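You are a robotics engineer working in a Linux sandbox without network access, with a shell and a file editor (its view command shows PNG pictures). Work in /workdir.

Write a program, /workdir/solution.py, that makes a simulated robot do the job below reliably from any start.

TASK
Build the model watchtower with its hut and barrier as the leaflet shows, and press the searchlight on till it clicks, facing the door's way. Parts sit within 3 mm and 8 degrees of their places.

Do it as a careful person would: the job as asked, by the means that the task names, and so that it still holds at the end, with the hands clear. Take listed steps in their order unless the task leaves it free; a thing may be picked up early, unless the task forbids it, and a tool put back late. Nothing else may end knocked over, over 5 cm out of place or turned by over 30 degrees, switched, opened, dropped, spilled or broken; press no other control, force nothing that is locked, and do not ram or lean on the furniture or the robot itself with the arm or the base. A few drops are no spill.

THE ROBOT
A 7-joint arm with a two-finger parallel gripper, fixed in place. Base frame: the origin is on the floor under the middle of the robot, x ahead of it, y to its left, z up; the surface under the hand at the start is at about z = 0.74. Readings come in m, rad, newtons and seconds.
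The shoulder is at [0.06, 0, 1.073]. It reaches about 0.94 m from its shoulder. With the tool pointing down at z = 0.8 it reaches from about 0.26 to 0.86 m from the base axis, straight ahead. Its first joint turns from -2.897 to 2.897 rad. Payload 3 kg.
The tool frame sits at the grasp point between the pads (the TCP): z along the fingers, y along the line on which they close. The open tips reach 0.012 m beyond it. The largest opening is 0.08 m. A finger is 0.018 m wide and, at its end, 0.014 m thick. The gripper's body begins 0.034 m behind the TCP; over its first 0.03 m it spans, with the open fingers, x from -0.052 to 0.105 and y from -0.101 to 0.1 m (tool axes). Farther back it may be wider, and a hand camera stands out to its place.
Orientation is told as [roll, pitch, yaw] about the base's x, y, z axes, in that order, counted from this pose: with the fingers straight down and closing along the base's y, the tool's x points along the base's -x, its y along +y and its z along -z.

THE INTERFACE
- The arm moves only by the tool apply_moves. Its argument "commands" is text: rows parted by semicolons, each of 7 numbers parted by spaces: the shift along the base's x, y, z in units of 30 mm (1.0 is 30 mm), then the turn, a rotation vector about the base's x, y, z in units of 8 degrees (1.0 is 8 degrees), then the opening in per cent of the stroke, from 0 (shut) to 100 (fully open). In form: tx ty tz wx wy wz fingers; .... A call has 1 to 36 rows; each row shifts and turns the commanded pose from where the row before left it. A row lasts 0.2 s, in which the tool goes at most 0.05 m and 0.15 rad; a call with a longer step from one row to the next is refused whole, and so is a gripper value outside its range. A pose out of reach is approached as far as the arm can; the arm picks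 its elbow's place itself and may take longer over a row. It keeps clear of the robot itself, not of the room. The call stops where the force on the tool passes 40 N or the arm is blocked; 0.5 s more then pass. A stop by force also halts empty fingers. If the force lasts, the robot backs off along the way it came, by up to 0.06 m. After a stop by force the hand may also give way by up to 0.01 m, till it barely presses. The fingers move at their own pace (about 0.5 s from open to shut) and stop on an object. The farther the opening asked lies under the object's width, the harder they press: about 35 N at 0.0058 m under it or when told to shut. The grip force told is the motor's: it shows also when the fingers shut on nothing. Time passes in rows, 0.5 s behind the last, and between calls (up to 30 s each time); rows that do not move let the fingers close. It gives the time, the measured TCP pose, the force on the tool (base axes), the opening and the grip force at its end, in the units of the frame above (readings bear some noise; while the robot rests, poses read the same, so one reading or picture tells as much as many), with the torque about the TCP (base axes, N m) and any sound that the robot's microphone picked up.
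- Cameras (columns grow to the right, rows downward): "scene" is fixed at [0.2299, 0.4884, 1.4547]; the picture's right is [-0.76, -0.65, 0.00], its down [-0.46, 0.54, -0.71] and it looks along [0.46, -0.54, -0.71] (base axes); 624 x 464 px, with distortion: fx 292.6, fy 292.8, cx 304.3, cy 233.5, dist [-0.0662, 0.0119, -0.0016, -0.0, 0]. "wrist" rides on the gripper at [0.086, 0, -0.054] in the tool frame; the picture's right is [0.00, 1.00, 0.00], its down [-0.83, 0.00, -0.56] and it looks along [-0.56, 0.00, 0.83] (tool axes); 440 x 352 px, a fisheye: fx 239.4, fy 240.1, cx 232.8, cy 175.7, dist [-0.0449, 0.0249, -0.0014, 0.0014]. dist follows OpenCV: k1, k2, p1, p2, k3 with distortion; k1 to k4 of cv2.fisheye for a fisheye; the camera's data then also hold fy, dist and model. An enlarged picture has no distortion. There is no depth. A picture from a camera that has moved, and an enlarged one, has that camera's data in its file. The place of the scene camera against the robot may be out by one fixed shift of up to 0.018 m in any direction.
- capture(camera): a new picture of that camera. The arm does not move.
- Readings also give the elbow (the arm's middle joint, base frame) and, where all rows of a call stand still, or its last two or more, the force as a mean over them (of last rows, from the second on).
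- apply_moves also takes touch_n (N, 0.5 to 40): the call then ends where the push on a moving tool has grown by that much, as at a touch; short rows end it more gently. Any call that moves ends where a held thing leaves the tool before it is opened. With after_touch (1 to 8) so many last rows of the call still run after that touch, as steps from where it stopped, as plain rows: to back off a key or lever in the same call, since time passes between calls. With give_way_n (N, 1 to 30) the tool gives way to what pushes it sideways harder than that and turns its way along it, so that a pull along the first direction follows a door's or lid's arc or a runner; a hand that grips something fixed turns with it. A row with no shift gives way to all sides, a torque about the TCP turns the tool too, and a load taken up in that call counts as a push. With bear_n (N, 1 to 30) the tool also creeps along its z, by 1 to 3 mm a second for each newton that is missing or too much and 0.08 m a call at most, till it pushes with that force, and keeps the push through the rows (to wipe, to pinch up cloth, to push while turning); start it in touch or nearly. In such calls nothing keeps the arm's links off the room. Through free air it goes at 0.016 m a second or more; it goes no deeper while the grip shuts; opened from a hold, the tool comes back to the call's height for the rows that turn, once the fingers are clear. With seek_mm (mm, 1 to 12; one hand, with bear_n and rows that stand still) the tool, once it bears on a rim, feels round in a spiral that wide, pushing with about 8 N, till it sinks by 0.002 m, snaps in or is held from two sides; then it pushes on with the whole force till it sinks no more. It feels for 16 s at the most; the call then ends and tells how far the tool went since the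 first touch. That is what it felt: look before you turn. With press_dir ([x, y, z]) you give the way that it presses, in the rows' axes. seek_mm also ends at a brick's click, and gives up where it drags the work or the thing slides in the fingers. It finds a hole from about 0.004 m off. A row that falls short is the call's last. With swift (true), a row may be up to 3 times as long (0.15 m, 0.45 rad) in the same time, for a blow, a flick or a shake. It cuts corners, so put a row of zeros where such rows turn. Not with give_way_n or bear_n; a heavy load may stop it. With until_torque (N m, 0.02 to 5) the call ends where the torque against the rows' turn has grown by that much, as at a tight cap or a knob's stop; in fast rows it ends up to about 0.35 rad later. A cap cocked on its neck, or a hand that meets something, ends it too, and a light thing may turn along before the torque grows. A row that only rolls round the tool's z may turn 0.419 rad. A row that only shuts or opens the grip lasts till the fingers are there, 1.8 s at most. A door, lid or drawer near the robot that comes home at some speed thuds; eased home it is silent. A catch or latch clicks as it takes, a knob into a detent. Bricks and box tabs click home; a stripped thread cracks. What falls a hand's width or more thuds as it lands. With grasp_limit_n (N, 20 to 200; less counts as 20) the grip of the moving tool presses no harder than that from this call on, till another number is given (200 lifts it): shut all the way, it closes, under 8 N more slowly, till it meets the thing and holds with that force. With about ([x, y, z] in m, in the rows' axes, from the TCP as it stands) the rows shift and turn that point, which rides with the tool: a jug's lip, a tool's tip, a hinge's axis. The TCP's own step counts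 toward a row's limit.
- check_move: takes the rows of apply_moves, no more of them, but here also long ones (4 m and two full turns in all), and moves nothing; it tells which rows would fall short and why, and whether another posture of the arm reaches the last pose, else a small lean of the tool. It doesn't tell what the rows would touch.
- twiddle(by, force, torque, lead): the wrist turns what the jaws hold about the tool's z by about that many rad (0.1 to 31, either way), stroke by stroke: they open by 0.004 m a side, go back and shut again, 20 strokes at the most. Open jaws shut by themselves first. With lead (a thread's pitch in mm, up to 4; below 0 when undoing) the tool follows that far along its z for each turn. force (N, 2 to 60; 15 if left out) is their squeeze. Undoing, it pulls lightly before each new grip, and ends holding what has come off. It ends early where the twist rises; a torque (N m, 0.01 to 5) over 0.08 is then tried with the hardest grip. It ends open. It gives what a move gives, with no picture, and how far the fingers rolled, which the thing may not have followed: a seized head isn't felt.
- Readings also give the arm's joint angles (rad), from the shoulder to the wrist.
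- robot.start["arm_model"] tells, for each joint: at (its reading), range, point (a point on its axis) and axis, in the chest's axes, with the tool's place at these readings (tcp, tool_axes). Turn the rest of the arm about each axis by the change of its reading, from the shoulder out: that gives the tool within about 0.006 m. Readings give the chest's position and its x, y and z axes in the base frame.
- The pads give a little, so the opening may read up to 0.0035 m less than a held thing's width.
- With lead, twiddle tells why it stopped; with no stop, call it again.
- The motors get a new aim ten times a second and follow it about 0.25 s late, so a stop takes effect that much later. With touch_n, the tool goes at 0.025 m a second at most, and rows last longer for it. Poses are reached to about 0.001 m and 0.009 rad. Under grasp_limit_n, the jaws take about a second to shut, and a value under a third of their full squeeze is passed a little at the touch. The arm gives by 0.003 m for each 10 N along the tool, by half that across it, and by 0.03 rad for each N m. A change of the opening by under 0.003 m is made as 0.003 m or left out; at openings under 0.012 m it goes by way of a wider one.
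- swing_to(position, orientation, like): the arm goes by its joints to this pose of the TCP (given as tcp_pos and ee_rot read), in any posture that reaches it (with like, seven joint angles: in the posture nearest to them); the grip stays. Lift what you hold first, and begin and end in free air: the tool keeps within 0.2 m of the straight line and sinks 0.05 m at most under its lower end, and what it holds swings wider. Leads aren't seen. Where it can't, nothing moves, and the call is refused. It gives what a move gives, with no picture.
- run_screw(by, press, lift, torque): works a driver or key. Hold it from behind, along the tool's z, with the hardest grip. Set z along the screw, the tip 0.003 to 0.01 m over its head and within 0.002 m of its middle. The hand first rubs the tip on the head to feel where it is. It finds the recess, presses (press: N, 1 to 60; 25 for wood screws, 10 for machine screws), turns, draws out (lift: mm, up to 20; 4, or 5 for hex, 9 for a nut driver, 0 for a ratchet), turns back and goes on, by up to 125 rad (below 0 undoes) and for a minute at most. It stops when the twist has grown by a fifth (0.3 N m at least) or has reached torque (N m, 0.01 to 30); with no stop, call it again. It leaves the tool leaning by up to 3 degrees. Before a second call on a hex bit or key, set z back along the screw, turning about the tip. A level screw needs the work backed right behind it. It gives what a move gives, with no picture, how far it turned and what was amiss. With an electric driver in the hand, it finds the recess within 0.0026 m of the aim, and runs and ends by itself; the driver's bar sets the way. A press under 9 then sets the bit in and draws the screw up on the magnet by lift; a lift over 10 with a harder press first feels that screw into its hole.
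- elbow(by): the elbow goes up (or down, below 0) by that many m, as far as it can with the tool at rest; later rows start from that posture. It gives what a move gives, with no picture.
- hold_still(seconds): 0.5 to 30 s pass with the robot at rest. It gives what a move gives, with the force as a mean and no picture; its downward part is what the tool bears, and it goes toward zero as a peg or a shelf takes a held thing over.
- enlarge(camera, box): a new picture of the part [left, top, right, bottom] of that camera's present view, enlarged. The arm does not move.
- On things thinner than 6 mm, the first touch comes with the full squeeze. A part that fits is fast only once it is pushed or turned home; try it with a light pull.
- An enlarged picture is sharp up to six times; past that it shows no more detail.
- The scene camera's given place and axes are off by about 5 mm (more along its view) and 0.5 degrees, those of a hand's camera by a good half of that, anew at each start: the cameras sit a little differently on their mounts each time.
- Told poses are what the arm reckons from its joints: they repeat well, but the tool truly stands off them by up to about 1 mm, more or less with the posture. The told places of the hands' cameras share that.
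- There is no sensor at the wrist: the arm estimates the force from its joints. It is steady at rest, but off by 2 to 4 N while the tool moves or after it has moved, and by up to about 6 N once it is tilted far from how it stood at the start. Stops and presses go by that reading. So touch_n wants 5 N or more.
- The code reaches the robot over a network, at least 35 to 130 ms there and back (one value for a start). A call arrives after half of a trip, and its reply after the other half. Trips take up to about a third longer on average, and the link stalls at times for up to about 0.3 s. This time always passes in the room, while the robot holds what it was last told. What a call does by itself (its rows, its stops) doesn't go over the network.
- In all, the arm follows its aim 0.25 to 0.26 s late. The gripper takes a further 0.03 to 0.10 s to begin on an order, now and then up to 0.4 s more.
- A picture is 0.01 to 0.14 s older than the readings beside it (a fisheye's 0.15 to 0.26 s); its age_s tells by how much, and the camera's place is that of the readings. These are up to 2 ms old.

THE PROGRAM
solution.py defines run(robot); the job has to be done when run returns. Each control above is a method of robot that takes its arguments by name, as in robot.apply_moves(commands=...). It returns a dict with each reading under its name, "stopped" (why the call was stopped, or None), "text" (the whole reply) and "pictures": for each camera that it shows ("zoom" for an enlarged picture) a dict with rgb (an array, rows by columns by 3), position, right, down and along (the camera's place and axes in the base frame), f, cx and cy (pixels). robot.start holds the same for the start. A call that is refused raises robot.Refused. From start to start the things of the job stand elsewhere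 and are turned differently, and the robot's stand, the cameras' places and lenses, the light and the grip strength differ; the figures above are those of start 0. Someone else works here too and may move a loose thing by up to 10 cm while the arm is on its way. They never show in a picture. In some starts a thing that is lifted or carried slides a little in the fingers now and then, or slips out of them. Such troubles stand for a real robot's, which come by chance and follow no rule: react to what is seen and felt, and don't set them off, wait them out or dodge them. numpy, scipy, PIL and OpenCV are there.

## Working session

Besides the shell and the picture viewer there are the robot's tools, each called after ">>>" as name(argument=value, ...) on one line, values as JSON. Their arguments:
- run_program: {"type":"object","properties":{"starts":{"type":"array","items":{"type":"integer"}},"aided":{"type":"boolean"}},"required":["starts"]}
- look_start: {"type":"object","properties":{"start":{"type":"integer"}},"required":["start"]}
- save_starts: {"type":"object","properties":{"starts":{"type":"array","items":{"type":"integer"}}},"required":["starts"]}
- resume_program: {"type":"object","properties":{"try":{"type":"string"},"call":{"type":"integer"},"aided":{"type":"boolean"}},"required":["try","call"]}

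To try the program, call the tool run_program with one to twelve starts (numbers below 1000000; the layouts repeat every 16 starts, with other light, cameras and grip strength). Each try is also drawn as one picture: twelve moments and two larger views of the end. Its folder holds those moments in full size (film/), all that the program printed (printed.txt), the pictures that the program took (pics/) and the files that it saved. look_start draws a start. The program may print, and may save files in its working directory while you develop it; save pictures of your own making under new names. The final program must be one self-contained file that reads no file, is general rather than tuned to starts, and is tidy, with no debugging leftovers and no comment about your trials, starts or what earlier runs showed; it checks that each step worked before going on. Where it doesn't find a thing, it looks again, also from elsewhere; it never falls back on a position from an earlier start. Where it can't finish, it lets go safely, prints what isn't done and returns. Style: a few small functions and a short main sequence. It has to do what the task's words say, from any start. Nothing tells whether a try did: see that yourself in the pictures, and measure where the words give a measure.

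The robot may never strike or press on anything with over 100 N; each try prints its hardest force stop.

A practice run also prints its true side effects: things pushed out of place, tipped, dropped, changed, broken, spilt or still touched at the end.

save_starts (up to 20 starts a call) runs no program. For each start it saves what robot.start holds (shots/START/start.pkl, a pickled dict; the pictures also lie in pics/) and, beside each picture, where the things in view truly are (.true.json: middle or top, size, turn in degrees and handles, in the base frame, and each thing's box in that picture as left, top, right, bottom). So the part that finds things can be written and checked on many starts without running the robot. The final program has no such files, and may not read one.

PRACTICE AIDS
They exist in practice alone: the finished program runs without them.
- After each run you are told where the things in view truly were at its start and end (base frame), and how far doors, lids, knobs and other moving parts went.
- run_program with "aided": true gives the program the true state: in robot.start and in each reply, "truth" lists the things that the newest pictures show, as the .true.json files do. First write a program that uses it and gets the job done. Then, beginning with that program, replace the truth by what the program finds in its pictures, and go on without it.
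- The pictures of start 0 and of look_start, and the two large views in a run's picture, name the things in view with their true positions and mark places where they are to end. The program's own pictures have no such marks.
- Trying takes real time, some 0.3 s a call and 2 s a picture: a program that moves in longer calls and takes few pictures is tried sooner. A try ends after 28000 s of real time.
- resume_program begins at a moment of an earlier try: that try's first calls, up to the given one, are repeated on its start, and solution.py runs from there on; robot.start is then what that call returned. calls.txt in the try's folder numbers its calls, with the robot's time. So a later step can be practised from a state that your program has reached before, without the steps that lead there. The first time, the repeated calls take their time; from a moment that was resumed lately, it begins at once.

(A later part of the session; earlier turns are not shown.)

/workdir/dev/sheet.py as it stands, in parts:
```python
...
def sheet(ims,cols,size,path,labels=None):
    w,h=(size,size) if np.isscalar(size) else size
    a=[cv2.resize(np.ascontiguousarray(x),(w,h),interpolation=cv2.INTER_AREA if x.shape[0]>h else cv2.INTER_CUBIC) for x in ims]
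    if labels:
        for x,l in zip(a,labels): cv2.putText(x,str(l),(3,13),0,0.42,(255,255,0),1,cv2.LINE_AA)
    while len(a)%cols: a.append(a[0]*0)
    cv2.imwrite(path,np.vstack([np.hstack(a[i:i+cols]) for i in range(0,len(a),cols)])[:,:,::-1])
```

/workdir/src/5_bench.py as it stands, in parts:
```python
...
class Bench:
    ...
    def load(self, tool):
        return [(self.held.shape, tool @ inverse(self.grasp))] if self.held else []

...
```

```bash
cd /workdir && cat src/5_bench.py src/6_plan.py
```

```text
# ---------------------------------------------------------------- the bench: where things are, and ways round them

def cloud_of(poses, without=None):
    """Points on things, each with the extra room to be left round it."""
    extra = {LEAFLET: 8 * MM, WALL: 10 * MM, SCENE_CAMERA: 20 * MM}
    return np.vstack([np.c_[carry(pose, part.shape.cloud), np.full(len(part.shape.cloud), extra.get(part, 0))]
                      for part, pose in poses.items() if part is not without])


class Bench:
    """What is known of the scene, with moves and looks that respect it."""

    def __init__(self, robot):
        self.arm = Arm(robot)
        self.poses = {SCENE_CAMERA: frame(robot.start["pictures"]["scene"]["position"])}
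        self.built = [BASE]
        self.held, self.grasp, self.span = None, None, 0
        self.mount = np.eye(4)
        self.tabletop = []

    @property
    def floor(self):
        """The height above which nothing unseen can stand."""
        return TABLE + (0.075 if LEAFLET in self.poses else 0.28)

    def middle(self, part):
        return carry(self.poses[part], part.shape.middle)

    def load(self, tool):
        return [(self.held.shape, tool @ inverse(self.grasp))] if self.held else []

    def lowest(self, tool):
        return min(carry(pose, shape.corners)[:, 2].min() for shape, pose in hand(tool, STROKE) + self.load(tool))

    def slack(self, bodies, cloud, joints=None, fingers=1):
        """Room (m) left round (shape, pose) bodies and, given its joints, the arm, beyond what they need.

        Spare room round the fingers is multiplied by the given factor.
        """
        least = 0.05
        for shape, pose in bodies:
            lowest = carry(pose, shape.corners)[:, 2].min()
            near = cloud[cloud[:, 2] > lowest - 0.05]
            near = near[np.sum((near[:, :3] - carry(pose, shape.middle)) ** 2, axis=1) < (shape.radius + 0.05) ** 2]
            gaps = -shape.depth(carry(inverse(pose), near[:, :3])) - near[:, 3] if len(near) else [1]
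            room = min(np.min(gaps), lowest - TABLE) - (4 * MM if shape is PALM else 1.5 * MM)
            least = min(least, room * (fingers if shape is FINGER and room > 0 else 1))
        if joints is not None:
            balls = self.arm.link_balls(joints)
            high = cloud[cloud[:, 2] > balls[:, 2].min() - 0.13]
            if len(high):
                least = min(least, (cdist(balls, high[:, :3]) - high[:, 3]).min() - 0.075)
        return least

    def rooms_between(self, first, last, cloud):
        """The room round the arm, the hand and its load along the joints' straight line, and the poses on it."""
        line = np.linspace(first, last, int(np.abs(last - first).max() / 0.04) + 2)
        tools, opening = self.arm.chain(line)[2], max(self.arm.width, self.arm.opening)
        return [self.slack(hand(tool, opening) + self.load(tool), cloud, q) for tool, q in zip(tools, line)], tools

    def lifted(self, tool, height, inward):
        """The tool raised till all of the hand is above a height, and drawn toward the robot by a share of that."""
        rise = max(0, height - self.lowest(tool))
        return frame((*(-inward * rise * unit(tool[:2, 3])), rise)) @ tool

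    def way_to(self, goal, posture):
        """Poses and joint angles over the start and over the goal, as low as leaves the way clear; or None."""
        cloud, ends = cloud_of(self.poses), [self.arm.joints, posture]
        for height, inward in itertools.product(np.arange(self.floor, 1.2, 0.045), (0, 0.6)):
            tools = [self.lifted(tool, height, inward) for tool in (self.arm.aim, goal)]
            joints, ease = self.arm.solve(tools, ends)
            if ease.min() > -0.5:
                rooms, across = self.rooms_between(*joints, cloud)
                if min(rooms) > 0.012 and min(map(self.lowest, across)) > self.floor - 0.012:
                    legs = [self.rooms_between(low, high, cloud)[0] for low, high in zip(ends, joints)]
                    if all(min(leg) > min(leg[0] - MM, 0) for leg in legs):
                        return tools, joints
        return None

    def travel(self, goal, posture, way=None):
        """Up, across by the joints, and down to the goal."""
        way = way or self.way_to(goal, posture)
        if way is None:
            raise Trouble("there is no clear way for the arm")
        (above_start, above_goal), (first, last) = way
        if apart(self.arm.aim, above_start)[0] > MM:
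            self.move([above_start])
        stages = np.linspace(first, last, int(np.abs(last - first).max() / 1.2) + 2)[1:]
        for pose, joints in zip([*self.arm.chain(stages)[2][:-1], above_goal], stages):
            self.check(self.arm.swing(pose, joints))
        if apart(above_goal, goal)[0] > MM:
            self.move([goal])

    def move(self, poses, **options):
        self.check(self.arm.follow(poses, **options))

    def check(self, stopped):
        if self.held and self.arm.width < self.span - 6 * MM:
            raise Trouble(f"the {self.held.name} left the fingers")
        if stopped:
            raise Trouble(f"the arm stopped: {stopped}")

    def screens(self, eye, point, radius):
        """The known things that may stand between an eye and the ball about a point."""
        return [(part.shape, pose) for part, pose in self.poses.items()
                if np.linalg.norm(np.cross(self.middle(part) - eye, unit(point - eye))) < part.shape.radius + 1.5 * radius]

    def snap(self, point, radius):
        """A view of the ball about a point from where the hand is."""
        tool = self.arm.tool
        screens = hand(tool, self.arm.width) + self.load(tool) + self.screens((tool @ CAMERA)[:3, 3], point, radius)
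        return View(self.arm.picture(point, radius), self.mount, screens)

    def viewpoints(self, point, side, distance, slant, target):
        """Reachable, clear tool poses and postures that see the point, the ones nearest to the wish first."""
        lead = 6 * DEG
        sight = carry(CAMERA, [0, -np.sin(lead), np.cos(lead)]) - CAMERA[:3, 3]
        wishes = sorted(itertools.product(np.arange(-180, 180, 20), (0, -12, 12, -24, 24), (1, 1.25, 1.6)),
                        key=lambda wish: abs(wish[0]) / 30 + abs(wish[1]) / 15 + 4 * (wish[2] - 1))
        tools = []
        for turn, more, farther in wishes:
            tool = spin(side + turn * DEG) @ frame(turn=(0, 34 * DEG - lead - slant - more * DEG, 0)) @ DOWN
            tools.append(frame(point - carry(tool, CAMERA[:3, 3] + sight * distance * farther)) @ tool)
        cloud, (joints, ease) = cloud_of(self.poses), self.arm.postures(tools, twists=[0])
        probes = point + 12 * MM * np.vstack([np.eye(3), -np.eye(3)[:2]])
        for tool, posture in itertools.compress(zip(tools, joints), ease > 0.05):
            eye = (tool @ CAMERA)[:3, 3]
            hidden = any(part.shape.hides(carry(inverse(pose), probes), carry(inverse(pose), eye)).any()
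                         for part, pose in self.poses.items() if target not in (part, ANYTHING))
            if self.lowest(tool) > self.floor and not hidden and self.slack(hand(tool, STROKE), cloud, posture) > 0.015:
                yield tool, posture

    def look(self, point, radius, side=None, distance=0.28, slant=40 * DEG, target=None):
        """Goes to see the point, looking toward the bearing side if it can; gives a list of one view or none."""
        side = bearing(point) if side is None else side
        for tool, posture in itertools.islice(self.viewpoints(point, side, distance, slant, target), 5):
            way = self.way_to(tool, posture)
            if way:
                self.travel(tool, posture, way)
                return [self.snap(point, radius)]
        return []


# ---------------------------------------------------------------- choosing grasps

Grasps = collections.namedtuple("Grasps", "tools spans costs families")
Carry = collections.namedtuple("Carry", "grasp span goal taking leaving postures")
PAD = np.array([(x, 0, z) for x in np.linspace(-8, 8, 9) for z in np.linspace(-7, 11, 10)]) * MM
HAND_CORNERS = np.vstack([carry(pose, shape.corners) for shape, pose in hand(np.eye(4), 0.05)])
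BACK, LIFT = 0.06, 0.04


def backed(tool, distance=BACK):
    return tool @ frame((0, 0, -distance))


@functools.cache
def grasps_of(part):
    """Tool poses in the part's axes whose pads sit well; those of a family differ only by a shift."""
    found, families = [], itertools.count()
    for axis, (low, high), rectangles in part.grips:
        faces = np.array(rectangles) * MM
        least, most = faces[..., 0].min(0), faces[..., 1].max(0)
        step = np.clip((most - least).min() / 12, 1.5 * MM, 4 * MM)
        places = np.array([(least[0] / 2 + most[0] / 2 + across * step, height) for across in range(-7, 8)
                           for height in np.arange(least[1] - 6 * MM, most[1] + 10 * MM, step)])
        for sign, tilt in itertools.product((0, np.pi), np.arange(-180, 180, 10) * DEG):
            facing, family = spin((axis - 1) * np.pi / 2 + sign) @ frame(turn=(0, tilt, 0)) @ DOWN, next(families)
            pads = (places[:, None] + np.delete(carry(facing, PAD), axis, axis=1))[:, :, None]
            shares = ((pads >= faces[..., 0]) & (pads <= faces[..., 1])).all(3).any(2).mean(1)
            for place, share in zip(places, shares / shares.max()):
                cost = 3 * (1 - share) ** 2 + 100 * abs(place[0]) + 15 * abs(place[1] - 0.7 * most[1])
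                if share > 0.3 and cost < 3:
                    tool = facing.copy()
                    tool[:3, 3] = np.insert(place, axis, (low + high) / 2 * MM)
                    found.append((tool, (high - low) * MM, cost, family))
    return Grasps(*map(np.array, zip(*sorted(found, key=lambda grasp: grasp[2]))))


class Site:
    """A pose of a part, and what it costs to take it or leave it there with each of the wanted grasps."""

    def __init__(self, bench, part, pose, others, wanted=True):
        self.bench, self.pose, self.grasps = bench, pose, grasps_of(part)
        self.cloud = np.vstack([others, np.pad(carry(pose, part.shape.cloud), ((0, 0), (0, 1)))])
        self.tools = pose @ self.grasps.tools
        self.strain, self.joints = np.full(len(self.tools), np.inf), np.zeros((len(self.tools), 7))
        self.tried = {}
        ups = self.tools[:, 2]
        usable = wanted & ((ups[:, :3] @ HAND_CORNERS.T).min(1) + ups[:, 3] > TABLE + 1.6 * MM) & (ups[:, 2] < 0.01)
        if usable.any():
            _, firsts, family = np.unique(self.grasps.families[usable], return_index=True, return_inverse=True)
            tools = self.tools[usable][firsts]
            joints, ease = bench.arm.postures(tools)
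            for near in (backed(tools), raised(tools, LIFT)):
                ease = np.minimum(ease, bench.arm.solve(near, joints)[1] + 0.1)
            strain = 1.5 * np.arccos(-tools[:, 2, 2].clip(-1, 1)) ** 2 + 8 * np.maximum(0, 0.25 - ease) + 0.5 * np.abs(joints[:, 2])
            self.strain[usable], self.joints[usable] = np.where(ease > 0.02, strain, np.inf)[family], joints[family]

    def room(self, index, opening):
        """The least room at a grasp and on the ways to it and from it."""
        tool = self.tools[index]
        room = self.bench.slack(hand(tool, opening), self.cloud, self.joints[index], fingers=4)
        for near in (backed(tool, BACK / 3), backed(tool, BACK * 2 / 3), backed(tool), raised(tool, LIFT / 2)):
            if room > 0:
                room = min(room, self.bench.slack(hand(near, opening), self.cloud, fingers=4))
        return room

    def squeeze(self, index):
        """The cost of cramped room at a grasp, and the opening to use. Near grasps that must fail too are struck off."""
        if index not in self.tried:
            self.tried[index] = np.inf, 0
            for more, cost in ((6 * MM, 2), (10 * MM, 0.5), (16 * MM, 0)):
                opening = self.grasps.spans[index] + more
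                room = self.room(index, opening)
                if room <= 0:
                    break
                self.tried[index] = min(self.tried[index], (cost + 3 * max(0, 1 - room / (10 * MM)), opening))
            if self.tried[index][0] == np.inf:
                near = np.linalg.norm(self.tools[:, :3, 3] - self.tools[index, :3, 3], axis=1) <= -room
                self.strain[near & (self.grasps.families == self.grasps.families[index])] = np.inf
        return self.tried[index]


def best_carry(source, targets, thrift=0.5):
    """A cheap grasp that serves both at the source and at one of the targets, or None."""
    costs = np.array([source.grasps.costs + source.strain + target.strain
                      + 0.1 * np.abs(source.joints - target.joints).max(1) for target in targets])
    least, best = np.inf, None
    for number, index in zip(*np.unravel_index(np.argsort(costs, axis=None), costs.shape)):
        cost, target = costs[number, index], targets[number]
        if cost == np.inf or best and cost >= least - thrift:
            break
        if source.strain[index] + target.strain[index] < np.inf and cost + target.squeeze(index)[0] < least:
            (here, taking), (there, leaving) = source.squeeze(index), target.squeeze(index)
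            if cost + here + there < least:
                least = cost + here + there
                best = Carry(source.grasps.tools[index], source.grasps.spans[index], target.pose, taking, leaving,
                             (source.joints[index], target.joints[index]))
    return best


def usable(site):
    return best_carry(site, [site], np.inf) is not None


def poses_at_step(bench, part):
    """Where things will be when it is this part's turn."""
    poses = dict(bench.poses)
    for earlier in STEPS[:STEPS.index(part)]:
        if earlier not in bench.built:
            poses[earlier] = poses[earlier.under] @ earlier.seat
    return poses


def free_places(bench, part):
    """Bare places on the table, handy for the arm, as fresh views show them."""
    side = bearing(bench.middle(BASE))
    things = cloud_of({other: pose for other, pose in bench.poses.items() if other not in (part, WALL, SCENE_CAMERA)})
    rim = ConvexHull(bench.tabletop).equations
    grid = np.array([(x, y, 0) for x in np.arange(-0.2, 0.21, 0.02) for y in np.arange(-0.2, 0.21, 0.02)])
    tiles = [carry(spin(side + turn), (0.56, 0, TABLE)) for turn in (0, -0.45, 0.45)]
    for tile in sorted(tiles, key=lambda tile: np.linalg.norm(tile - np.mean(bench.tabletop, axis=0) @ np.eye(2, 3))):
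        for view in bench.look(tile, 0.21, distance=0.4, slant=18 * DEG, target=ANYTHING):
            edges, places = unrest(view)[1], tile + grid
            bare = np.all([plain_share(view, edges, places, radius)[0] > 0.95 for radius in (0.01, 0.03, 0.05)], axis=0)
            places = places[bare & ((places[:, :2] @ rim[:, :2].T + rim[:, 2]).max(1) < 0.06)]
            rooms = cdist(places[:, :2], things[::5, :2]).min(1, initial=1)
            merits = np.minimum(rooms, 0.14) - 0.6 * np.abs(np.hypot(*places[:, :2].T) - 0.58)
            for _ in range(3):
                if len(places) and merits.max() > -1:
                    place = places[merits.argmax()]
                    merits[np.linalg.norm(places - place, axis=1) < 0.08] = -1
                    yield place


def stopover(bench, part, source, seats, later):
    """A carry to a free place from which the part can go to its seat, or at least lies more nearly upright."""
    now, upright = cloud_of(bench.poses, part), source.pose[2, 2]
    takeable, seatable = source.strain < np.inf, np.any([seat.strain < np.inf for seat in seats], axis=0)
    rests = sorted((same for rest in part.rests for same in part.alike(rest)[:4 if rest[2, 2] < 0.99 else 1]),
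                   key=lambda rest: -rest[2, 2])
    places = []
    for place in free_places(bench, part):
        places.append(place)
        for rest, turn in itertools.product(rests, np.arange(0, 360, 30) * DEG):
            pose = frame(place) @ spin(bearing(place) + turn) @ rest
            if rest[2, 2] > upright - 0.2 and best_carry(Site(bench, part, pose, later, seatable), seats, np.inf):
                plan = best_carry(source, [Site(bench, part, pose, now, takeable)])
                if plan:
                    return plan
    for rest, place in itertools.product(rests, places):
        if rest[2, 2] > upright - 0.2:
            turned = [frame(place) @ spin(turn) @ rest for turn in np.arange(0, 360, 60) * DEG]
            plan = best_carry(source, [Site(bench, part, pose, now, takeable) for pose in turned])
            if plan:
                return plan
    return None


def next_carry(bench, part):
    """The next carry of a part: to its seat if it is its turn and one grasp serves, else to a stopover."""
    poses = poses_at_step(bench, part)
    later, source = cloud_of(poses, part), Site(bench, part, bench.poses[part], cloud_of(bench.poses, part))
    seats = [Site(bench, part, pose, later) for pose in part.alike(poses[part.under] @ part.seat)]
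    direct = all(earlier in bench.built for earlier in STEPS[:STEPS.index(part)]) and best_carry(source, seats)
    return direct or (stopover(bench, part, source, seats, later) if usable(source) else None)


def shut_in(bench, part):
    """Whether the model, once built up to this part's step, would keep the arm from the part."""
    return not usable(Site(bench, part, bench.poses[part], cloud_of(poses_at_step(bench, part), part)))
```

```bash
cd /workdir && cat src/7_find.py src/8_build.py dev/debug.py dev/mk.sh dev/lib.py dev/fake.py
```

```text
# ---------------------------------------------------------------- finding things

SURE = 0.58


def lawns(view):
    """Places in a view that may be the base's grass, the largest first."""
    pixels = np.dstack(np.meshgrid(*map(np.arange, view.size)))
    _, redness, yellowness = np.moveaxis(tints(view, pixels), -1, 0)
    grass = ((yellowness > 0.25) & (redness < 0.02)).astype(np.uint8)
    grass = cv2.morphologyEx(grass, cv2.MORPH_CLOSE, np.ones((7, 7)))
    _, _, sizes, middles = cv2.connectedComponentsWithStats(grass)
    places = view.on_level(middles, TABLE + 0.022)
    areas = sizes[:, cv2.CC_STAT_AREA] / np.array([view.scale(place) for place in places]) ** 2
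    return [places[i] for i in np.argsort(-areas) if 0.002 < areas[i] < 0.05 and 0.3 < np.hypot(*places[i, :2]) < 1]


def overviews(bench):
    """The scene camera's view, then wrist views from high up all along the table."""
    height, width = bench.arm.robot.start["pictures"]["scene"]["rgb"].shape[:2]
    yield View(bench.arm.robot.enlarge(camera="scene", box=[0, 0, width, height])["pictures"]["zoom"])
    for turn in (0, 35, -35, 70, -70):
        place = carry(spin(bearing(bench.arm.rest_tool[:, 3]) + turn * DEG), (0.62, 0, TABLE))
        yield from bench.look(place, 0.3, distance=0.45, slant=25 * DEG)


def find_base(bench):
    for view in overviews(bench):
        for place in lawns(view)[:3]:
            for near in bench.look(place, 0.18, distance=0.42, slant=25 * DEG):
                found = searched(BASE.shape, stances(BASE, BASE.rests[:1], 3 * DEG), near, place, 0.08, 4 * MM, 4)
                found = [fitted(BASE.shape, fitted(BASE.shape, pose, [near], FREE), [near], FREE) for pose in found]
                for pose in sorted(found, key=lambda pose: -match(BASE.shape, pose, [near])):
                    grass, road = (tint_of(BASE.shape, pose, [near], colour)[2] for colour in ("green", "grey"))
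                    if match(BASE.shape, pose, [near]) > SURE and grass - road > 0.15:
                        bench.poses[BASE] = frame((*pose[:2, 3], TABLE)) @ spin(bearing(pose[:, 0]))
                        return
    raise Trouble("the base is not to be seen")


def find_leaflet(bench):
    """The leaflet stands behind the parts, and the wall behind it."""
    for turn in (0, -20, 20, -40, 40):
        side = bearing(bench.middle(BASE)) + turn * DEG
        place = carry(spin(side), (0.92, 0, TABLE + 0.13))
        facings = [spin(side + angle * DEG) @ frame((0, -0.07, TABLE)) for angle in range(-150, -29, 2)]
        for radius in (0.35, 0.12):
            for view in bench.look(place, 0.45, side, 0.6, 60 * DEG, ANYTHING):
                found = searched(LEAFLET.shape, facings, view, place, radius, 8 * MM, 4)
                pose = max((fitted(LEAFLET.shape, pose, [view], reaches=5 * REACHES) for pose in found),
                           key=lambda pose: evidence(LEAFLET.shape, pose, [view], 3 * MM))
                place = carry(pose, LEAFLET.shape.middle)
                confirmed, total = edge_support(LEAFLET.shape, pose, [view], 3 * MM)
                if confirmed > max(0.68 * total, 0.9):
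                    bench.poses[LEAFLET] = bench.poses[WALL] = pose
                    return
    raise Trouble("the leaflet is not to be seen")


def calibrate(bench):
    """Looks at the base from all sides to learn how the wrist camera sits on the hand."""
    place = bench.middle(BASE)
    views = [view for side, slant, distance in ((-100, 45, 0.26), (-45, 55, 0.28), (0, 35, 0.22), (50, 50, 0.26),
                                                (110, 40, 0.24), (170, 35, 0.26))
             for view in bench.look(place, 0.11, bearing(place) + side * DEG, distance, slant * DEG, BASE)]
    bench.mount, bench.poses[BASE] = mount_error(BASE.shape, bench.poses[BASE], views)


def door_of(part, pose, views):
    """The quarter turns of the pose that the door's colour in the views leaves possible."""
    turns = [pose @ spin(quarter * np.pi / 2) for quarter in range(4)]
    redness = np.array([tint_of(part.shape, turn, views, "red")[1] for turn in turns])
    return [turns[np.nanargmax(redness)]] if (redness > 0.3).any() else list(itertools.compress(turns, np.isnan(redness)))


def confirm(bench, part, pose, views):
    """Looks at a part from other sides, till its pose and its door's side are sure. Notes it and tells if they are."""
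    place, views = carry(pose, part.shape.middle), list(views)
    side = bearing(place - views[0].eye)
    side -= np.copysign(100 * DEG, wrapped(side - bearing(place)))
    for _ in range(4):
        views += bench.look(place, part.shape.radius + 0.02, side, target=part)
        pose = fitted(part.shape, pose, views, LOOSE if pose[2, 2] > 0.999 else FREE)
        if match(part.shape, pose, views) < SURE:
            return False
        ways = door_of(part, pose, views) if part in (HUT, DOOR) else [pose]
        if len(ways) < 2:
            bench.poses.update({part: way for way in ways})
            return bool(ways)
        side = min((bearing(way[:, 1]) for way in ways), key=lambda toward: abs(wrapped(toward - bearing(place))))
    return False


def inspect(bench, spot, tumbled):
    """Finds out which loose part lies at a spot, if any."""
    loose = [part for part in STEPS if part not in bench.built]
    for turn, slant in ((-45, 38), (45, 25)):
        for view in bench.look(spot, 0.08, bearing(spot) + turn * DEG, slant=slant * DEG):
            sightings = []
            for part in loose:
                rests = part.rests if part is LAMP or tumbled and part not in bench.poses else part.rests[:1]
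                found = searched(part.shape, stances(part, rests, 6 * DEG), view, spot, 0.05, keep=1 + len(rests))
                sightings += [(part, fitted(part.shape, pose, [view])) for pose in found]
            for part, pose in sorted(sightings, key=lambda s: -evidence(s[0].shape, s[1], [view]))[:3]:
                known = part in bench.poses and apart(pose, bench.poses[part])[0] < 8 * MM
                if not known and evidence(part.shape, pose, [view]) > 0.02 and confirm(bench, part, pose, [view]):
                    return


def explained(bench, eye, spot):
    """Whether a known thing lies on the ray from the eye through a spot."""
    beyond = spot + 0.05 * unit(spot - eye)
    return any(shape.hides(carry(inverse(pose), [beyond]), carry(inverse(pose), eye), 8 * MM + shape.shade)[0]
               for shape, pose in bench.screens(eye, spot, 0.03))


def tiles_about(place):
    """Places to look down on, spreading out from a given one over the arm's reach."""
    tiles = [carry(spin(bearing(place) + step * 0.28 / reach), (reach, 0, TABLE + 0.01))
             for reach in (0.5, 0.78) for step in range(-2, 3)]
    return [np.r_[place[:2], TABLE + 0.01]] + sorted(tiles, key=lambda tile: np.linalg.norm(tile - place))


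def spots_about(bench, place):
    """Eyes and the spots they see where a part may lie, tile by tile; the doubtful ones come last."""
    later = []
    for tile in tiles_about(place):
        for view in bench.look(tile, 0.21, distance=0.4, slant=18 * DEG, target=ANYTHING):
            likely, doubtful = lone_corners(view)
            later += [(view.eye, spot) for spot in doubtful]
            yield from ((view.eye, spot) for spot in likely)
    yield from sorted(later, key=lambda seen: np.linalg.norm(seen[1] - place))


def survey(bench, place, tumbled=False):
    """Searches the table, starting at a place, till all parts are known; tells if they are."""
    tried = []
    for eye, spot in spots_about(bench, place):
        if all(np.linalg.norm(spot - other) > 0.02 for other in tried) and not explained(bench, eye, spot):
            tried.append(spot)
            inspect(bench, spot, tumbled)
            if all(part in bench.poses for part in STEPS):
                return True
    return False


# ---------------------------------------------------------------- taking and putting

IN_HAND = np.array([5 * MM, 1.5 * MM, 5 * MM, 1 * DEG, 8 * DEG, 1 * DEG])
STANDING = np.array([4 * MM, 4 * MM, 1.5 * MM, 0.3 * DEG, 0.3 * DEG, 4 * DEG])


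def note(*words):
    pass


def approach(bench, tool, posture):
    """Travels to stand back from a tool pose, in the posture meant for it."""
    bench.travel(backed(tool), bench.arm.solve([backed(tool)], posture)[0][0])


def shift_to(bench, *tools, **options):
    """Moves by what separates the measured tool pose from these; tells why it stopped short, if it did."""
    arm = bench.arm
    return arm.follow([nudged(arm.aim, *difference(arm.tool, tool)) for tool in tools], **options)


def take(bench, part, plan):
    """Looks at the part from close by, grips and lifts it; tells if it lay as the plan supposed."""
    arm, pose = bench.arm, bench.poses[part]
    arm.set_fingers(STROKE)
    approach(bench, pose @ plan.grasp, plan.postures[0])
    views = [bench.snap(bench.middle(part), part.shape.radius + 0.015)]
    seen = relocated(part.shape, pose, views, 6 * MM, STANDING if pose[2, 2] > 0.999 else STANDING * [1, 1, 1, 8, 8, 1])
    note("take", part, pose, seen, views)
    if match(part.shape, seen, views) < 0.45:
        del bench.poses[part]
        raise Trouble(f"the {part.name} is not where it was")
    gap, turn = apart(seen, pose)
    bench.poses[part] = seen = raised(seen, pose[2, 3] - seen[2, 3])
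    if gap > 4 * MM or turn > 5 * DEG:
        return False
    tool = seen @ plan.grasp
    arm.set_fingers(plan.taking)
    bench.check(shift_to(bench, backed(tool, 0.03)))
    bench.check(shift_to(bench, tool, stride=4 * MM, touch_n=10))
    arm.set_fingers(plan.span - 0.01)
    note("grip", part, arm.width - plan.span, arm.state)
    if abs(arm.width - plan.span + 1.5 * MM) > 3 * MM:
        raise Trouble(f"the fingers did not close on the {part.name}")
    bench.held, bench.grasp, bench.span = part, inverse(bench.poses.pop(part)) @ arm.tool, plan.span
    bench.move([raised(arm.aim, LIFT)], stride=0.02)
    return True


def measure(bench, part, goal, support):
    """Learns from one picture how the part sits in the fingers, and where its goal on the support truly is."""
    arm = bench.arm
    held = arm.tool @ inverse(bench.grasp)
    middle, below = carry(held, part.shape.middle), carry(goal, (0, 0, -0.01))
    views = [bench.snap((middle + below) / 2, max(part.shape.radius, 0.04) + np.linalg.norm(middle - below) / 2)]
    seen = fitted(part.shape, held, views, IN_HAND, arm.tool)
    note("held", part, held, seen, views)
    if match(part.shape, seen, views) < 0.45:
        raise Trouble(f"the {part.name} has slid in the fingers")
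    bench.grasp = inverse(seen) @ arm.tool
    views[0].screens = [(shape, seen if shape is part.shape else pose) for shape, pose in views[0].screens]
    if support:
        expected = goal @ inverse(inverse(bench.poses[support]) @ bench.goal)
        found = fitted(support.shape, expected, views, STANDING)
        note("support", support, expected, found, views)
        if edge_support(support.shape, found, views)[0] > 0.1:
            moved = found @ inverse(expected) @ goal
            goal = frame(moved[:3, 3]) @ spin(bearing(moved[:, 0]))
    return goal


def put(bench, part, plan, support):
    """Lowers the held part onto the support, or onto the table if there is none, and lets go."""
    arm, goal = bench.arm, plan.goal
    bench.goal = goal
    hover = (part.peg_height if support else 0) + 3 * MM
    approach(bench, raised(goal, hover) @ bench.grasp, plan.postures[1])
    goal = measure(bench, part, goal, support)
    above = raised(goal, hover + 8 * MM) @ bench.grasp
    bench.check(shift_to(bench, backed(above, 0.02), above, raised(above, -8 * MM), stride=0.01, touch_n=12))
    goal = measure(bench, part, goal, support)
    tool = goal @ bench.grasp
    note("aim", part, difference(arm.tool, raised(tool, hover)))
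    stopped = shift_to(bench, raised(tool, hover - 2 * MM), raised(tool, -2 * MM), stride=1.5 * MM, touch_n=30 if part is LAMP and support else 10)
    note("down", part, stopped, difference(tool, arm.tool), arm.state)
    if arm.tool[2, 3] - tool[2, 3] > 2.5 * MM:
        bench.move([raised(arm.aim, hover)])
        raise Trouble(f"the {part.name} does not go down")
    arm.set_fingers(plan.leaving)
    bench.held, bench.poses[part] = None, plan.goal
    bench.move([backed(arm.aim)], stride=0.015)
    arm.set_fingers(STROKE)
    views = [bench.snap(bench.middle(part), part.shape.radius + 0.025)]
    seen = fitted(part.shape, goal, views, FREE)
    note("after", part, goal, seen, views)
    if support:
        bench.built.append(part)


def carry_on(bench, part):
    """Carries a part once, to its seat or to a stopover; tells if there was a way to."""
    plan = next_carry(bench, part)
    note("plan", part, plan)
    if plan and take(bench, part, plan):
        put(bench, part, plan, part.under if plan.goal[2, 3] > TABLE + 0.02 and plan.goal[2, 2] > 0.99 else None)
    return plan is not None


def build(bench, part):
    for later in STEPS[STEPS.index(part) + 1:]:
        if shut_in(bench, later):
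            carry_on(bench, later)
    for _ in range(5):
        if not carry_on(bench, part):
            raise Trouble(f"no grasp reaches the {part.name}")
        if part in bench.built:
            return


def run(robot):
    bench = Bench(robot)
    find_base(bench)
    find_leaflet(bench)
    calibrate(bench)
    survey(bench, bench.middle(BASE))
    bench.tabletop = np.array([bench.middle(part)[:2] for part in STEPS + [BASE]])
    note("survey", bench)
    for part in STEPS:
        build(bench, part)
# appended after the sources for practice runs: logs to printed.txt and saves overlays
import sys as _sys, time as _time, pickle as _pickle, traceback as _tb
_sys.path.insert(0,'/workdir/dev')
from sheet import sheet as _sheet
np.set_printoptions(suppress=True,linewidth=200,precision=1)
_IMS=[];_LAB=[];_B=[];_T={};_N=[0]
def _draw(v,sh,pose):
    im=v.rgb.astype(np.uint8).copy(); _,px,al,ln=v.edges_of(sh,pose)
    for p,a,l in zip(px,al,ln):
        if np.abs(p).max()<5000 and l<500: cv2.line(im,tuple(((p-a*l*.2)*16).astype(int)),tuple(((p+a*l*.2)*16).astype(int)),(0,255,255),1,cv2.LINE_AA,4)
    return im
def _d(a,b):
    s,t=difference(a,b); return '%s %s'%(s/MM,t/DEG)
def note(tag,*w):
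    b=_B[0]; pre='%d %.0fs %s'%(_N[0],b.arm.state['time'],tag)
    if tag in('take','held','support','after'):
        p,a,s,V=w; c,t=edge_support(p.shape,s,V)
        print(pre,p.name,_d(a,s),'m%.2f/%.2f'%(c/(t+.01),t)); _IMS.append(_draw(V[-1],p.shape,s)); _LAB.append('%d %s %s'%(_N[0],tag,p.name))
    elif tag=='plan':
        p,c=w
        print(pre,p.name,c and 'grasp %s z%s x%s span%.0f open%.0f/%.0f goal%s j3 %.1f/%.1f'%(c.grasp[:3,3]/MM,c.grasp[:3,2],c.grasp[:3,0],c.span/MM,c.taking/MM,c.leaving/MM,c.goal[:3,3]/MM,c.postures[0][2],c.postures[1][2]))
    elif tag=='grip': print(pre,'%.1f'%(w[1]/MM),w[2]['gripper_force'],w[2]['contact_force'])
    elif tag=='aim': print(pre,w[1][0]/MM,w[1][1]/DEG)
    elif tag=='down': print(pre,str(w[1])[:60],w[2][0]/MM,w[2][1]/DEG,w[3]['contact_force'],[l for l in w[3]['text'].split('\n') if 'sound' in l or 'click' in l])
    elif tag=='survey':
        print(pre,'mount',_d(np.eye(4),b.mount),'missing',[p.name for p in STEPS if p not in b.poses])
        _pickle.dump(dict(poses={p.name:q for p,q in b.poses.items()},mount=b.mount,start=b.arm.robot.start),open('survey.pkl','wb'))
    else: print(pre,*w)
class _Robot:
    def __init__(s,r): s.r=r; s.start=r.start; s.Refused=r.Refused
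    def __getattr__(s,n):
        f=getattr(s.r,n)
        def g(**k):
            out=f(**k); _N[0]+=1
            snd=[l for l in out['text'].split('\n') if 'sound' in l or 'heard' in l]
            if snd or out.get('stopped'): print('  #%d'%_N[0],n,str(out.get('stopped'))[:150],snd)
            return out
        return g
_run=run; _init=Bench.__init__
def _new(self,robot): _init(self,robot); _B[:]=[self]
Bench.__init__=_new
def run(robot):
    t=_time.process_time()
    try: _run(_Robot(robot))
    except Exception: print(_tb.format_exc()[-700:])
    finally:
        print('cpu %.0f'%(_time.process_time()-t),'built',len(_B[0].built)-1)
        _pickle.dump((_IMS,_LAB),open('ims.pkl','wb'))
#!/bin/bash
cd /workdir; cat src/*.py > solution.py; [ "$1" = final ] || cat dev/debug.py >> solution.py
python -c "import ast;ast.parse(open('solution.py').read())"
import glob,sys,os,pickle,json,time
sys.path.insert(0,'/workdir/dev')
from sheet import sheet
for _f in sorted(glob.glob('/workdir/src/*.py')): exec(compile(open(_f).read(),_f,'exec'))
ALL={p.name:p for p in [BASE,LEAFLET]+STEPS}
def true_pose(t):
    p=ALL[t['name']]
    if p is LEAFLET: return frame(t['centre'][:2]+[TABLE])@spin(t['yaw']*DEG)@frame((0,-p.shape.middle[1],0))
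    if t['tilt']>30: return frame(t['centre'])@spin(t['yaw']*DEG)@frame(turn=(0,-np.pi/2,0))@frame(-p.shape.middle)
    return frame(t['centre'][:2]+[TABLE if t['foot_top_z'][0]<0.742 else t['foot_top_z'][0]])@spin(t['yaw']*DEG)@frame(-p.shape.middle*[1,1,0])
def truth_of(i):
    T={}
    for c in ['scene','wrist']:
        for t in json.load(open(f'/workdir/shots/{i%16}/pics/000_{c}.true.json'))['things']: T[t['name']]=t
    return T
def draw(v,items,k=1,col=(0,255,255)):
    im=cv2.resize(v.rgb.astype(np.uint8),None,fx=k,fy=k,interpolation=cv2.INTER_CUBIC)
    for sh,pose in items:
        _,px,al,ln=v.edges_of(sh,pose,screened=sh not in (PALM,FINGER))
        for p,a,l in zip(px,al,ln):
            if np.abs(p).max()<5000 and l<500: cv2.line(im,tuple((((p-a*l*.2+.5)*k-.5)*16).astype(int)),tuple((((p+a*l*.2+.5)*k-.5)*16).astype(int)),col,1,cv2.LINE_AA,4)
    return im
from lib import *
LEAF={}
def fake_bench(i,seed=0):
    class R: start=pickle.load(open(f'/workdir/shots/{i}/start.pkl','rb'))
    b=Bench(R); T=truth_of(i); rng=np.random.default_rng(seed)
    for n,t in T.items():
        if n in ALL:
            if n=='searchlight': b.poses[LAMP]=frame(t['centre'][:2]+[TABLE])@spin(rng.uniform(0,6.28))@LAMP.rests[rng.choice([1,4])]
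            elif n=='leaflet': b.poses[LEAFLET]=b.poses[WALL]=true_pose(t)@frame((0,-.025,0))
            else: b.poses[ALL[n]]=true_pose(t)

    return b
```

```bash
cd /workdir && ls runs/011_start21 && cat runs/011_start21/printed.txt | cut -c1-220 && tail -5 runs/011_start21/calls.txt | cut -c1-200; cat dev/sheet.py
```

```text
calls.txt
film
film.png
ims.pkl
pics
printed.txt
solution.py
survey.pkl
112 192s survey mount [-0.  -3.7  0.8] [-0.2  0.1 -0. ] missing []
112 192s plan sentry hut grasp [ 0.   0.  30.8] z[-0.  -0.5 -0.9] x[-0.  -0.9  0.5] span34 open50/50 goal[653.7 189.6 762. ] j3 0.0/0.0
119 211s take sentry hut [ 0.8 -0.5  0.5] [ 0.  -0.   0.1] m0.84/0.40
123 216s grip 0.0 39.4 [-0.9, -0.4, 1.0]
129 225s held sentry hut [0.1 1.3 1. ] [ 0.6 -0.1 -0.1] m0.87/0.44
129 225s support tower base [-1.1 -0.4  0.6] [0.2 0.1 0. ] m0.82/2.54
131 228s held sentry hut [ 0.1 -0.3 -0.2] [-0.1  0.1  0.1] m0.85/0.44
131 228s support tower base [ 0.4 -0.2  0.8] [-0.1 -0.1  0. ] m0.87/0.68
131 228s aim [-0.2  0.7  0.6] [ 0.2 -0.1 -0. ]
132 231s down None [ 0.2  0.1 -0. ] [-0.2  0.1  0. ] [1.7, -1.4, 5.8] []
136 235s after sentry hut [-0.2  0.8 -0.4] [ 1.2 -0.  -0.1] m0.85/0.40
136 235s plan door storey grasp [ 0.   0.  41.7] z[ 0.  0. -1.] x[ 1. -0.  0.] span44 open60/60 goal[574.4 215.3 762. ] j3 0.0/0.0
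141 245s take door storey [ 0.9 -1.6  0.4] [-0.1  0.  -0.5] m0.78/0.50
145 251s grip 0.1 38.4 [-0.1, 0.7, 0.7]
149 255s held door storey [-0.   0.8  0.6] [0.1 0.3 0.1] m0.89/0.47
149 255s support tower base [ 0.3  0.2 -0. ] [ 0.2 -0.   0.1] m0.85/1.66
151 259s held door storey [ 0.2  0.3 -0. ] [-0.1  0.  -0.1] m0.91/0.47
151 259s support tower base [-0.4  0.1 -0.1] [ 0.2 -0.  -0. ] m0.92/0.67
151 259s aim [-0.4 -0.  -0.3] [ 0.3 -0.   0.6]
152 262s down None [ 0.5 -0.1  1. ] [-0.  -0.  -0.1] [-2.7, 0.9, 9.0] []
156 266s after door storey [ 0.2 -0.4  0.7] [0.  0.1 0.1] m0.83/0.47
156 266s plan pointed roof grasp [ 0.  0. 15.] z[ 0.  0. -1.] x[-0. -1.  0.] span42 open58/58 goal[653.7 189.6 804. ] j3 0.7/0.0
162 279s take pointed roof [ 1.  -1.5  0.9] [0.  0.1 0.2] m0.85/0.31
166 284s grip -0.8 35.9 [0.2, 0.8, 2.2]
171 291s held pointed roof [ 0.5 -0.1  0.4] [-0.1  0.1  0.1] m0.76/0.23
171 291s support sentry hut [-1.2 -0.4  0.1] [ 0.1 -0.  -0.2] m0.70/0.42
173 295s held pointed roof [ 0.3 -0.1  0.3] [ 0.4 -0.1  0. ] m0.79/0.23
173 295s support sentry hut [0.6 0.2 0.4] [-0.   0.   0.6] m0.58/0.21
173 295s aim [0.5 0.8 0.8] [-0.4  0.1  0.8]
174 297s down None [ 0.2 -0.2  1.7] [-0.2  0.1  0. ] [-3.4, -0.9, 8.5] []
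178 302s after pointed roof [ 0.5 -0.8  1.8] [ 0.6 -0.2 -0.3] m0.78/0.31
178 302s plan slit storey grasp [ 0.   0.  28.8] z[-0.2  0.  -1. ] x[-1.   0.   0.2] span44 open60/60 goal[574.4 215.3 814. ] j3 0.0/0.0
182 307s take slit storey [ 0.  -0.8  0.5] [ 0.1 -0.  -0.1] m0.85/0.56
186 313s grip 0.0 39.2 [0.1, 0.3, 0.3]
190 318s held slit storey [-1.2  0.4  1. ] [-0.5 -0.   0.3] m0.87/0.50
190 318s support door storey [-0.6  0.3  0.1] [ 0.2 -0.1  0.1] m0.78/0.58
192 322s held slit storey [-0.3 -0.2  0.1] [0.1 0.  0.1] m0.91/0.50
192 322s support door storey [ 0.1 -0.1  0.7] [0.  0.  0.1] m0.92/0.22
192 322s aim [-0.   1.1  0.1] [-0.3 -0.  -0. ]
193 325s down None [0.2 0.  0.4] [ 0.  -0.1  0. ] [-1.5, 1.0, 5.5] []
197 329s after slit storey [ 0.5  0.2 -0. ] [ 0.4 -0.1  0.1] m0.84/0.56
197 329s plan door stair grasp [ 0.  -5.5 19.5] z[-0.   0.3 -0.9] x[-0.   0.9  0.3] span24 open40/40 goal[562.1 187.  762. ] j3 0.0/-0.7
201 336s take door stair [ 0.8 -1.   0.3] [ 0.  0. -0.] m0.92/0.17
205 341s grip -0.5 37.4 [-1.6, 0.8, 0.7]
212 353s held door stair [0.1 1.5 1.4] [ 0.4 -0.2 -0. ] m0.88/0.14
212 353s support tower base [0.1 1.4 0.7] [-0.  -0.2  0.1] m0.90/1.54
214 357s held door stair [0. 0. 0.] [0. 0. 0.] m0.00/0.00
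tion.py", line 1296, in run
    build(bench, part)
    ~~~~~^^^^^^^^^^^^^
  File "solution.py", line 1281, in build
    if not carry_on(bench, part):
           ~~~~~~~~^^^^^^^^^^^^^
  File "solution.py", line 1272, in carry_on
    put(bench, part, plan, part.under if plan.goal[2, 3] > TABLE + 0.02 and plan.goal[2, 2] > 0.99 else None)
    ~~~^^^^^^^^^^^^^^^^^^^^^^^^^^^^^^^^^^^^^^^^^^^^^^^^^^^^^^^^^^^^^^^^^^^^^^^^^^^^^^^^^^^^^^^^^^^^^^^^^^^^^^
  File "solution.py", line 1248, in put
    goal = measure(bench, part, goal, support)
  File "solution.py", line 1226, in measure
    raise Trouble(f"the {part.name} has slid in the fingers")
<run_path>.Trouble: the door stair has slid in the fingers

cpu 58 built 4
210 352.0 s swing_to
211 353.4 s apply_moves
212 353.5 s enlarge
213 356.9 s apply_moves
214 357.0 s enlarge
import cv2,numpy as np
def sheet(ims,cols,size,path,labels=None):
    w,h=(size,size) if np.isscalar(size) else size
    a=[cv2.resize(np.ascontiguousarray(x),(w,h),interpolation=cv2.INTER_AREA if x.shape[0]>h else cv2.INTER_CUBIC) for x in ims]
    if labels:
        for x,l in zip(a,labels): cv2.putText(x,str(l),(3,13),0,0.42,(255,255,0),1,cv2.LINE_AA)
    while len(a)%cols: a.append(a[0]*0)
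    cv2.imwrite(path,np.vstack([np.hstack(a[i:i+cols]) for i in range(0,len(a),cols)])[:,:,::-1])
```

```bash
cd /workdir && cat > dev/ims.py <<'E'
import sys,pickle,glob
sys.path.insert(0,'/workdir/dev')
from sheet import sheet
d=sorted(glob.glob('/workdir/runs/'+sys.argv[1]+'*'))[0]
I,L=pickle.load(open(d+'/ims.pkl','rb'))
sel=[i for i,l in enumerate(L) if len(sys.argv)<3 or any(k in l for k in sys.argv[2].split(','))]
if len(sys.argv)>3: sel=sel[eval('slice(%s)'%sys.argv[3])]
n=len(sel); cols=min(n,6 if n>12 else 4 if n>6 else 3)
sheet([I[i] for i in sel],cols,min(450,1500//cols),'/workdir/tmp_ims.png',[L[i] for i in sel])
print(n)
E
python dev/ims.py 011
```

```text
28
```

View /workdir/tmp_ims.png

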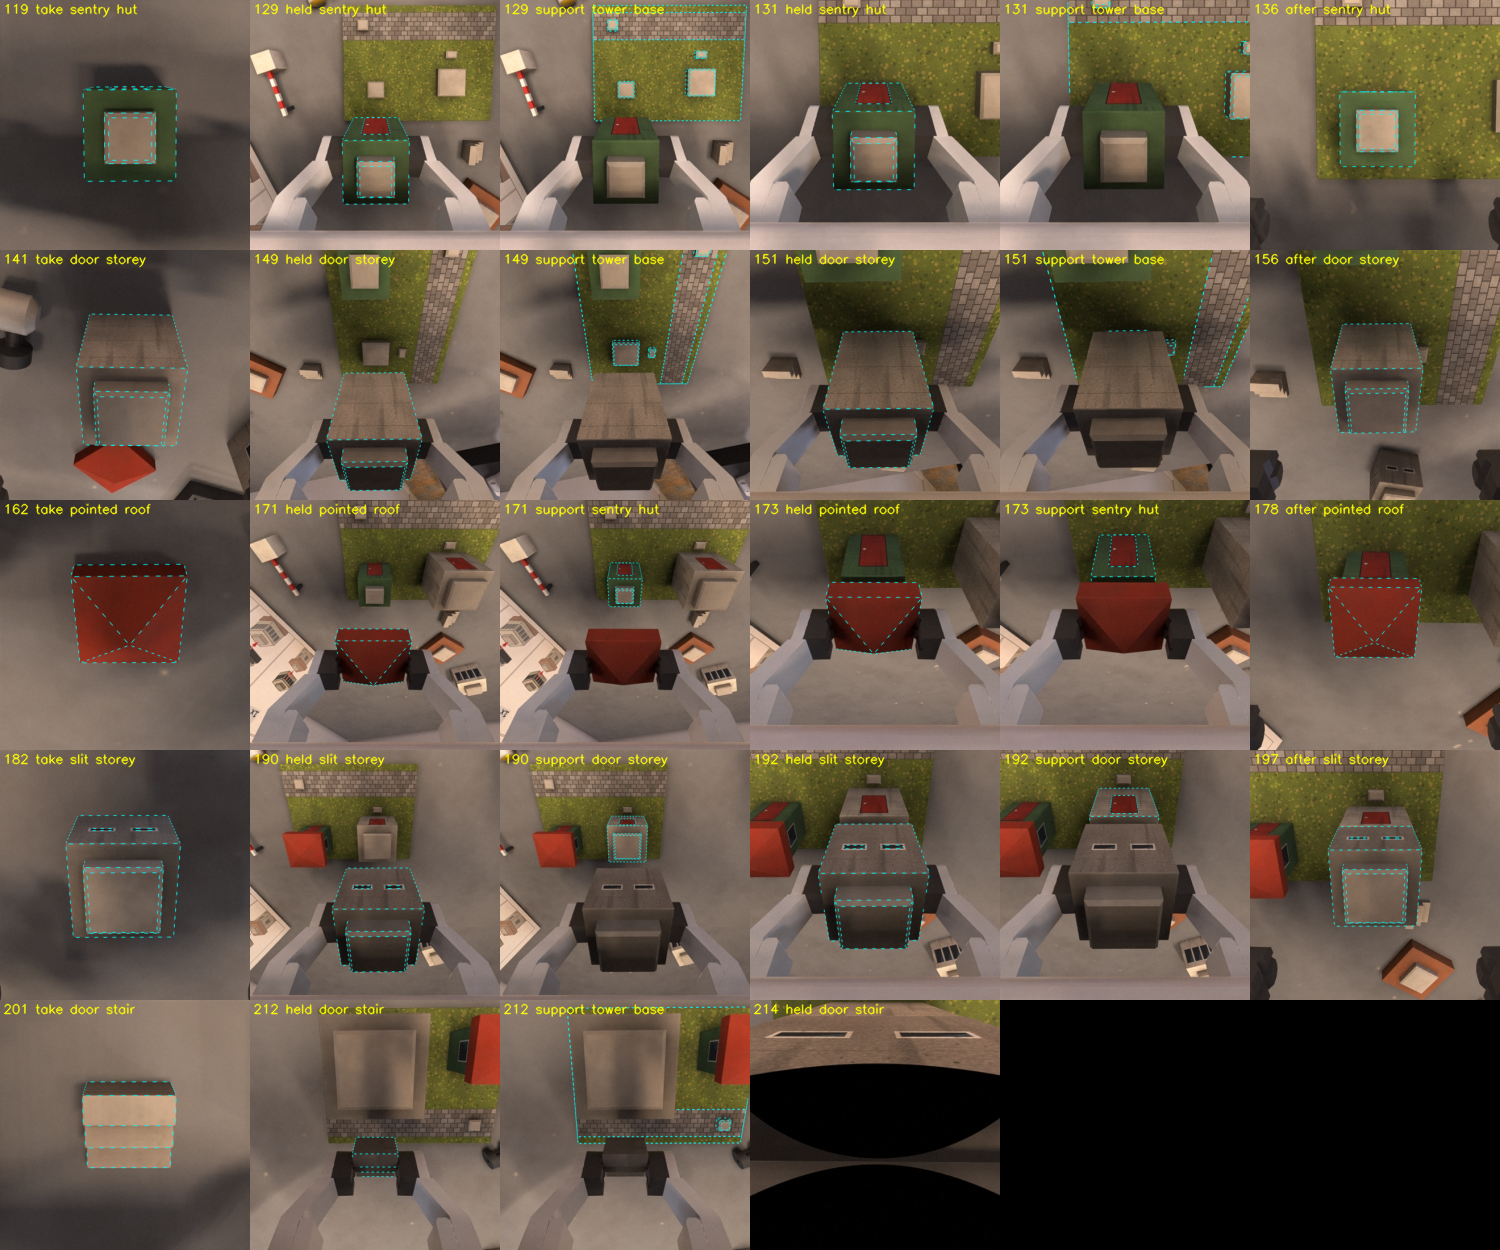

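View /workdir/runs/011_start21/film.png

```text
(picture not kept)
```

```bash
cd /workdir && python - <<'E'
import json
for t in json.load(open('shots/5/pics/000_scene.true.json'))['things']: print(t)
E
python - <<'E'
import pickle
s=pickle.load(open('/workdir/shots/5/start.pkl','rb')); print(s.keys()); print(s['text'])
E
```

```text
{'name': 'tower base', 'centre': [0.598, 0.182, 0.755], 'size': [0.17, 0.13, 0.03], 'yaw': -24.0, 'tilt': 0, 'foot_top_z': [0.74, 0.77], 'box': [136, 248, 221, 306]}
{'name': 'door storey', 'centre': [0.661, -0.003, 0.77], 'size': [0.044, 0.044, 0.06], 'yaw': 12.0, 'tilt': 0, 'foot_top_z': [0.74, 0.8], 'box': [120, 202, 152, 232]}
{'name': 'slit storey', 'centre': [0.423, 0.261, 0.763], 'size': [0.044, 0.044, 0.046], 'yaw': -128.0, 'tilt': 0, 'foot_top_z': [0.74, 0.786], 'box': [248, 264, 275, 292]}
{'name': 'window storey', 'centre': [0.618, -0.113, 0.766], 'size': [0.044, 0.044, 0.053], 'yaw': -104.0, 'tilt': 0, 'foot_top_z': [0.74, 0.793], 'box': [133, 166, 158, 191]}
{'name': 'tower ledge', 'centre': [0.598, 0.387, 0.751], 'size': [0.058, 0.058, 0.022], 'yaw': -57.0, 'tilt': 0, 'foot_top_z': [0.74, 0.762], 'box': [183, 344, 224, 386]}
{'name': 'lookout cabin', 'centre': [0.563, 0.498, 0.762], 'size': [0.054, 0.054, 0.044], 'yaw': 91.0, 'tilt': 0, 'foot_top_z': [0.74, 0.784], 'box': [216, 392, 255, 434]}
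{'name': 'railed roof', 'centre': [0.524, -0.099, 0.752], 'size': [0.058, 0.058, 0.024], 'yaw': 80.0, 'tilt': 0, 'foot_top_z': [0.74, 0.764], 'box': [171, 161, 195, 186]}
{'name': 'door stair', 'centre': [0.572, 0.313, 0.749], 'size': [0.024, 0.024, 0.018], 'yaw': -117.0, 'tilt': 0, 'foot_top_z': [0.74, 0.758], 'box': [199, 319, 214, 332]}
{'name': 'sentry hut', 'centre': [0.801, 0.426, 0.764], 'size': [0.034, 0.034, 0.049], 'yaw': 103.0, 'tilt': 0, 'foot_top_z': [0.74, 0.789], 'box': [91, 408, 126, 440]}
{'name': 'pointed roof', 'centre': [0.57, -0.013, 0.751], 'size': [0.042, 0.042, 0.023], 'yaw': 52.0, 'tilt': 0, 'foot_top_z': [0.74, 0.763], 'box': [162, 197, 184, 216]}
{'name': 'striped barrier', 'centre': [0.759, 0.137, 0.752], 'size': [0.076, 0.022, 0.024], 'yaw': -96.0, 'tilt': 0, 'foot_top_z': [0.74, 0.764], 'box': [101, 266, 116, 300]}
{'name': 'searchlight', 'centre': [0.665, 0.06, 0.75], 'size': [0.02, 0.023, 0.038], 'yaw': -73.0, 'tilt': 90, 'foot_top_z': [0.74, 0.76], 'box': [133, 235, 151, 248]}
dict_keys(['stopped', 'text', 'time', 'tcp_pos', 'ee_rot', 'contact_force', 'torque', 'gripper_width', 'gripper_force', 'joint angles', 'elbow', 'chest position', 'chest axes', 'pictures', 'arm_model'])
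time: 0.0
tcp_pos: [0.3967, 0.0959, 1.0878]
ee_rot: [0.0, 0.0, 0.0]
contact_force: [0.0, 0.0, 0.0]
torque: [0.0, 0.0, 0.0]
gripper_width: 0.08
gripper_force: 0.0
joint angles: [0.278, -0.639, 0.0, 2.628, 0.0, 1.152, 0.278]
elbow: [-0.057, -0.033, 1.3761]
chest position: [-0.0001, 0.0, 1.0728]
chest axes: [[1.0, 0.0, 0.0], [0.0, 1.0, 0.0], [0.0, 0.0, 1.0]]
```

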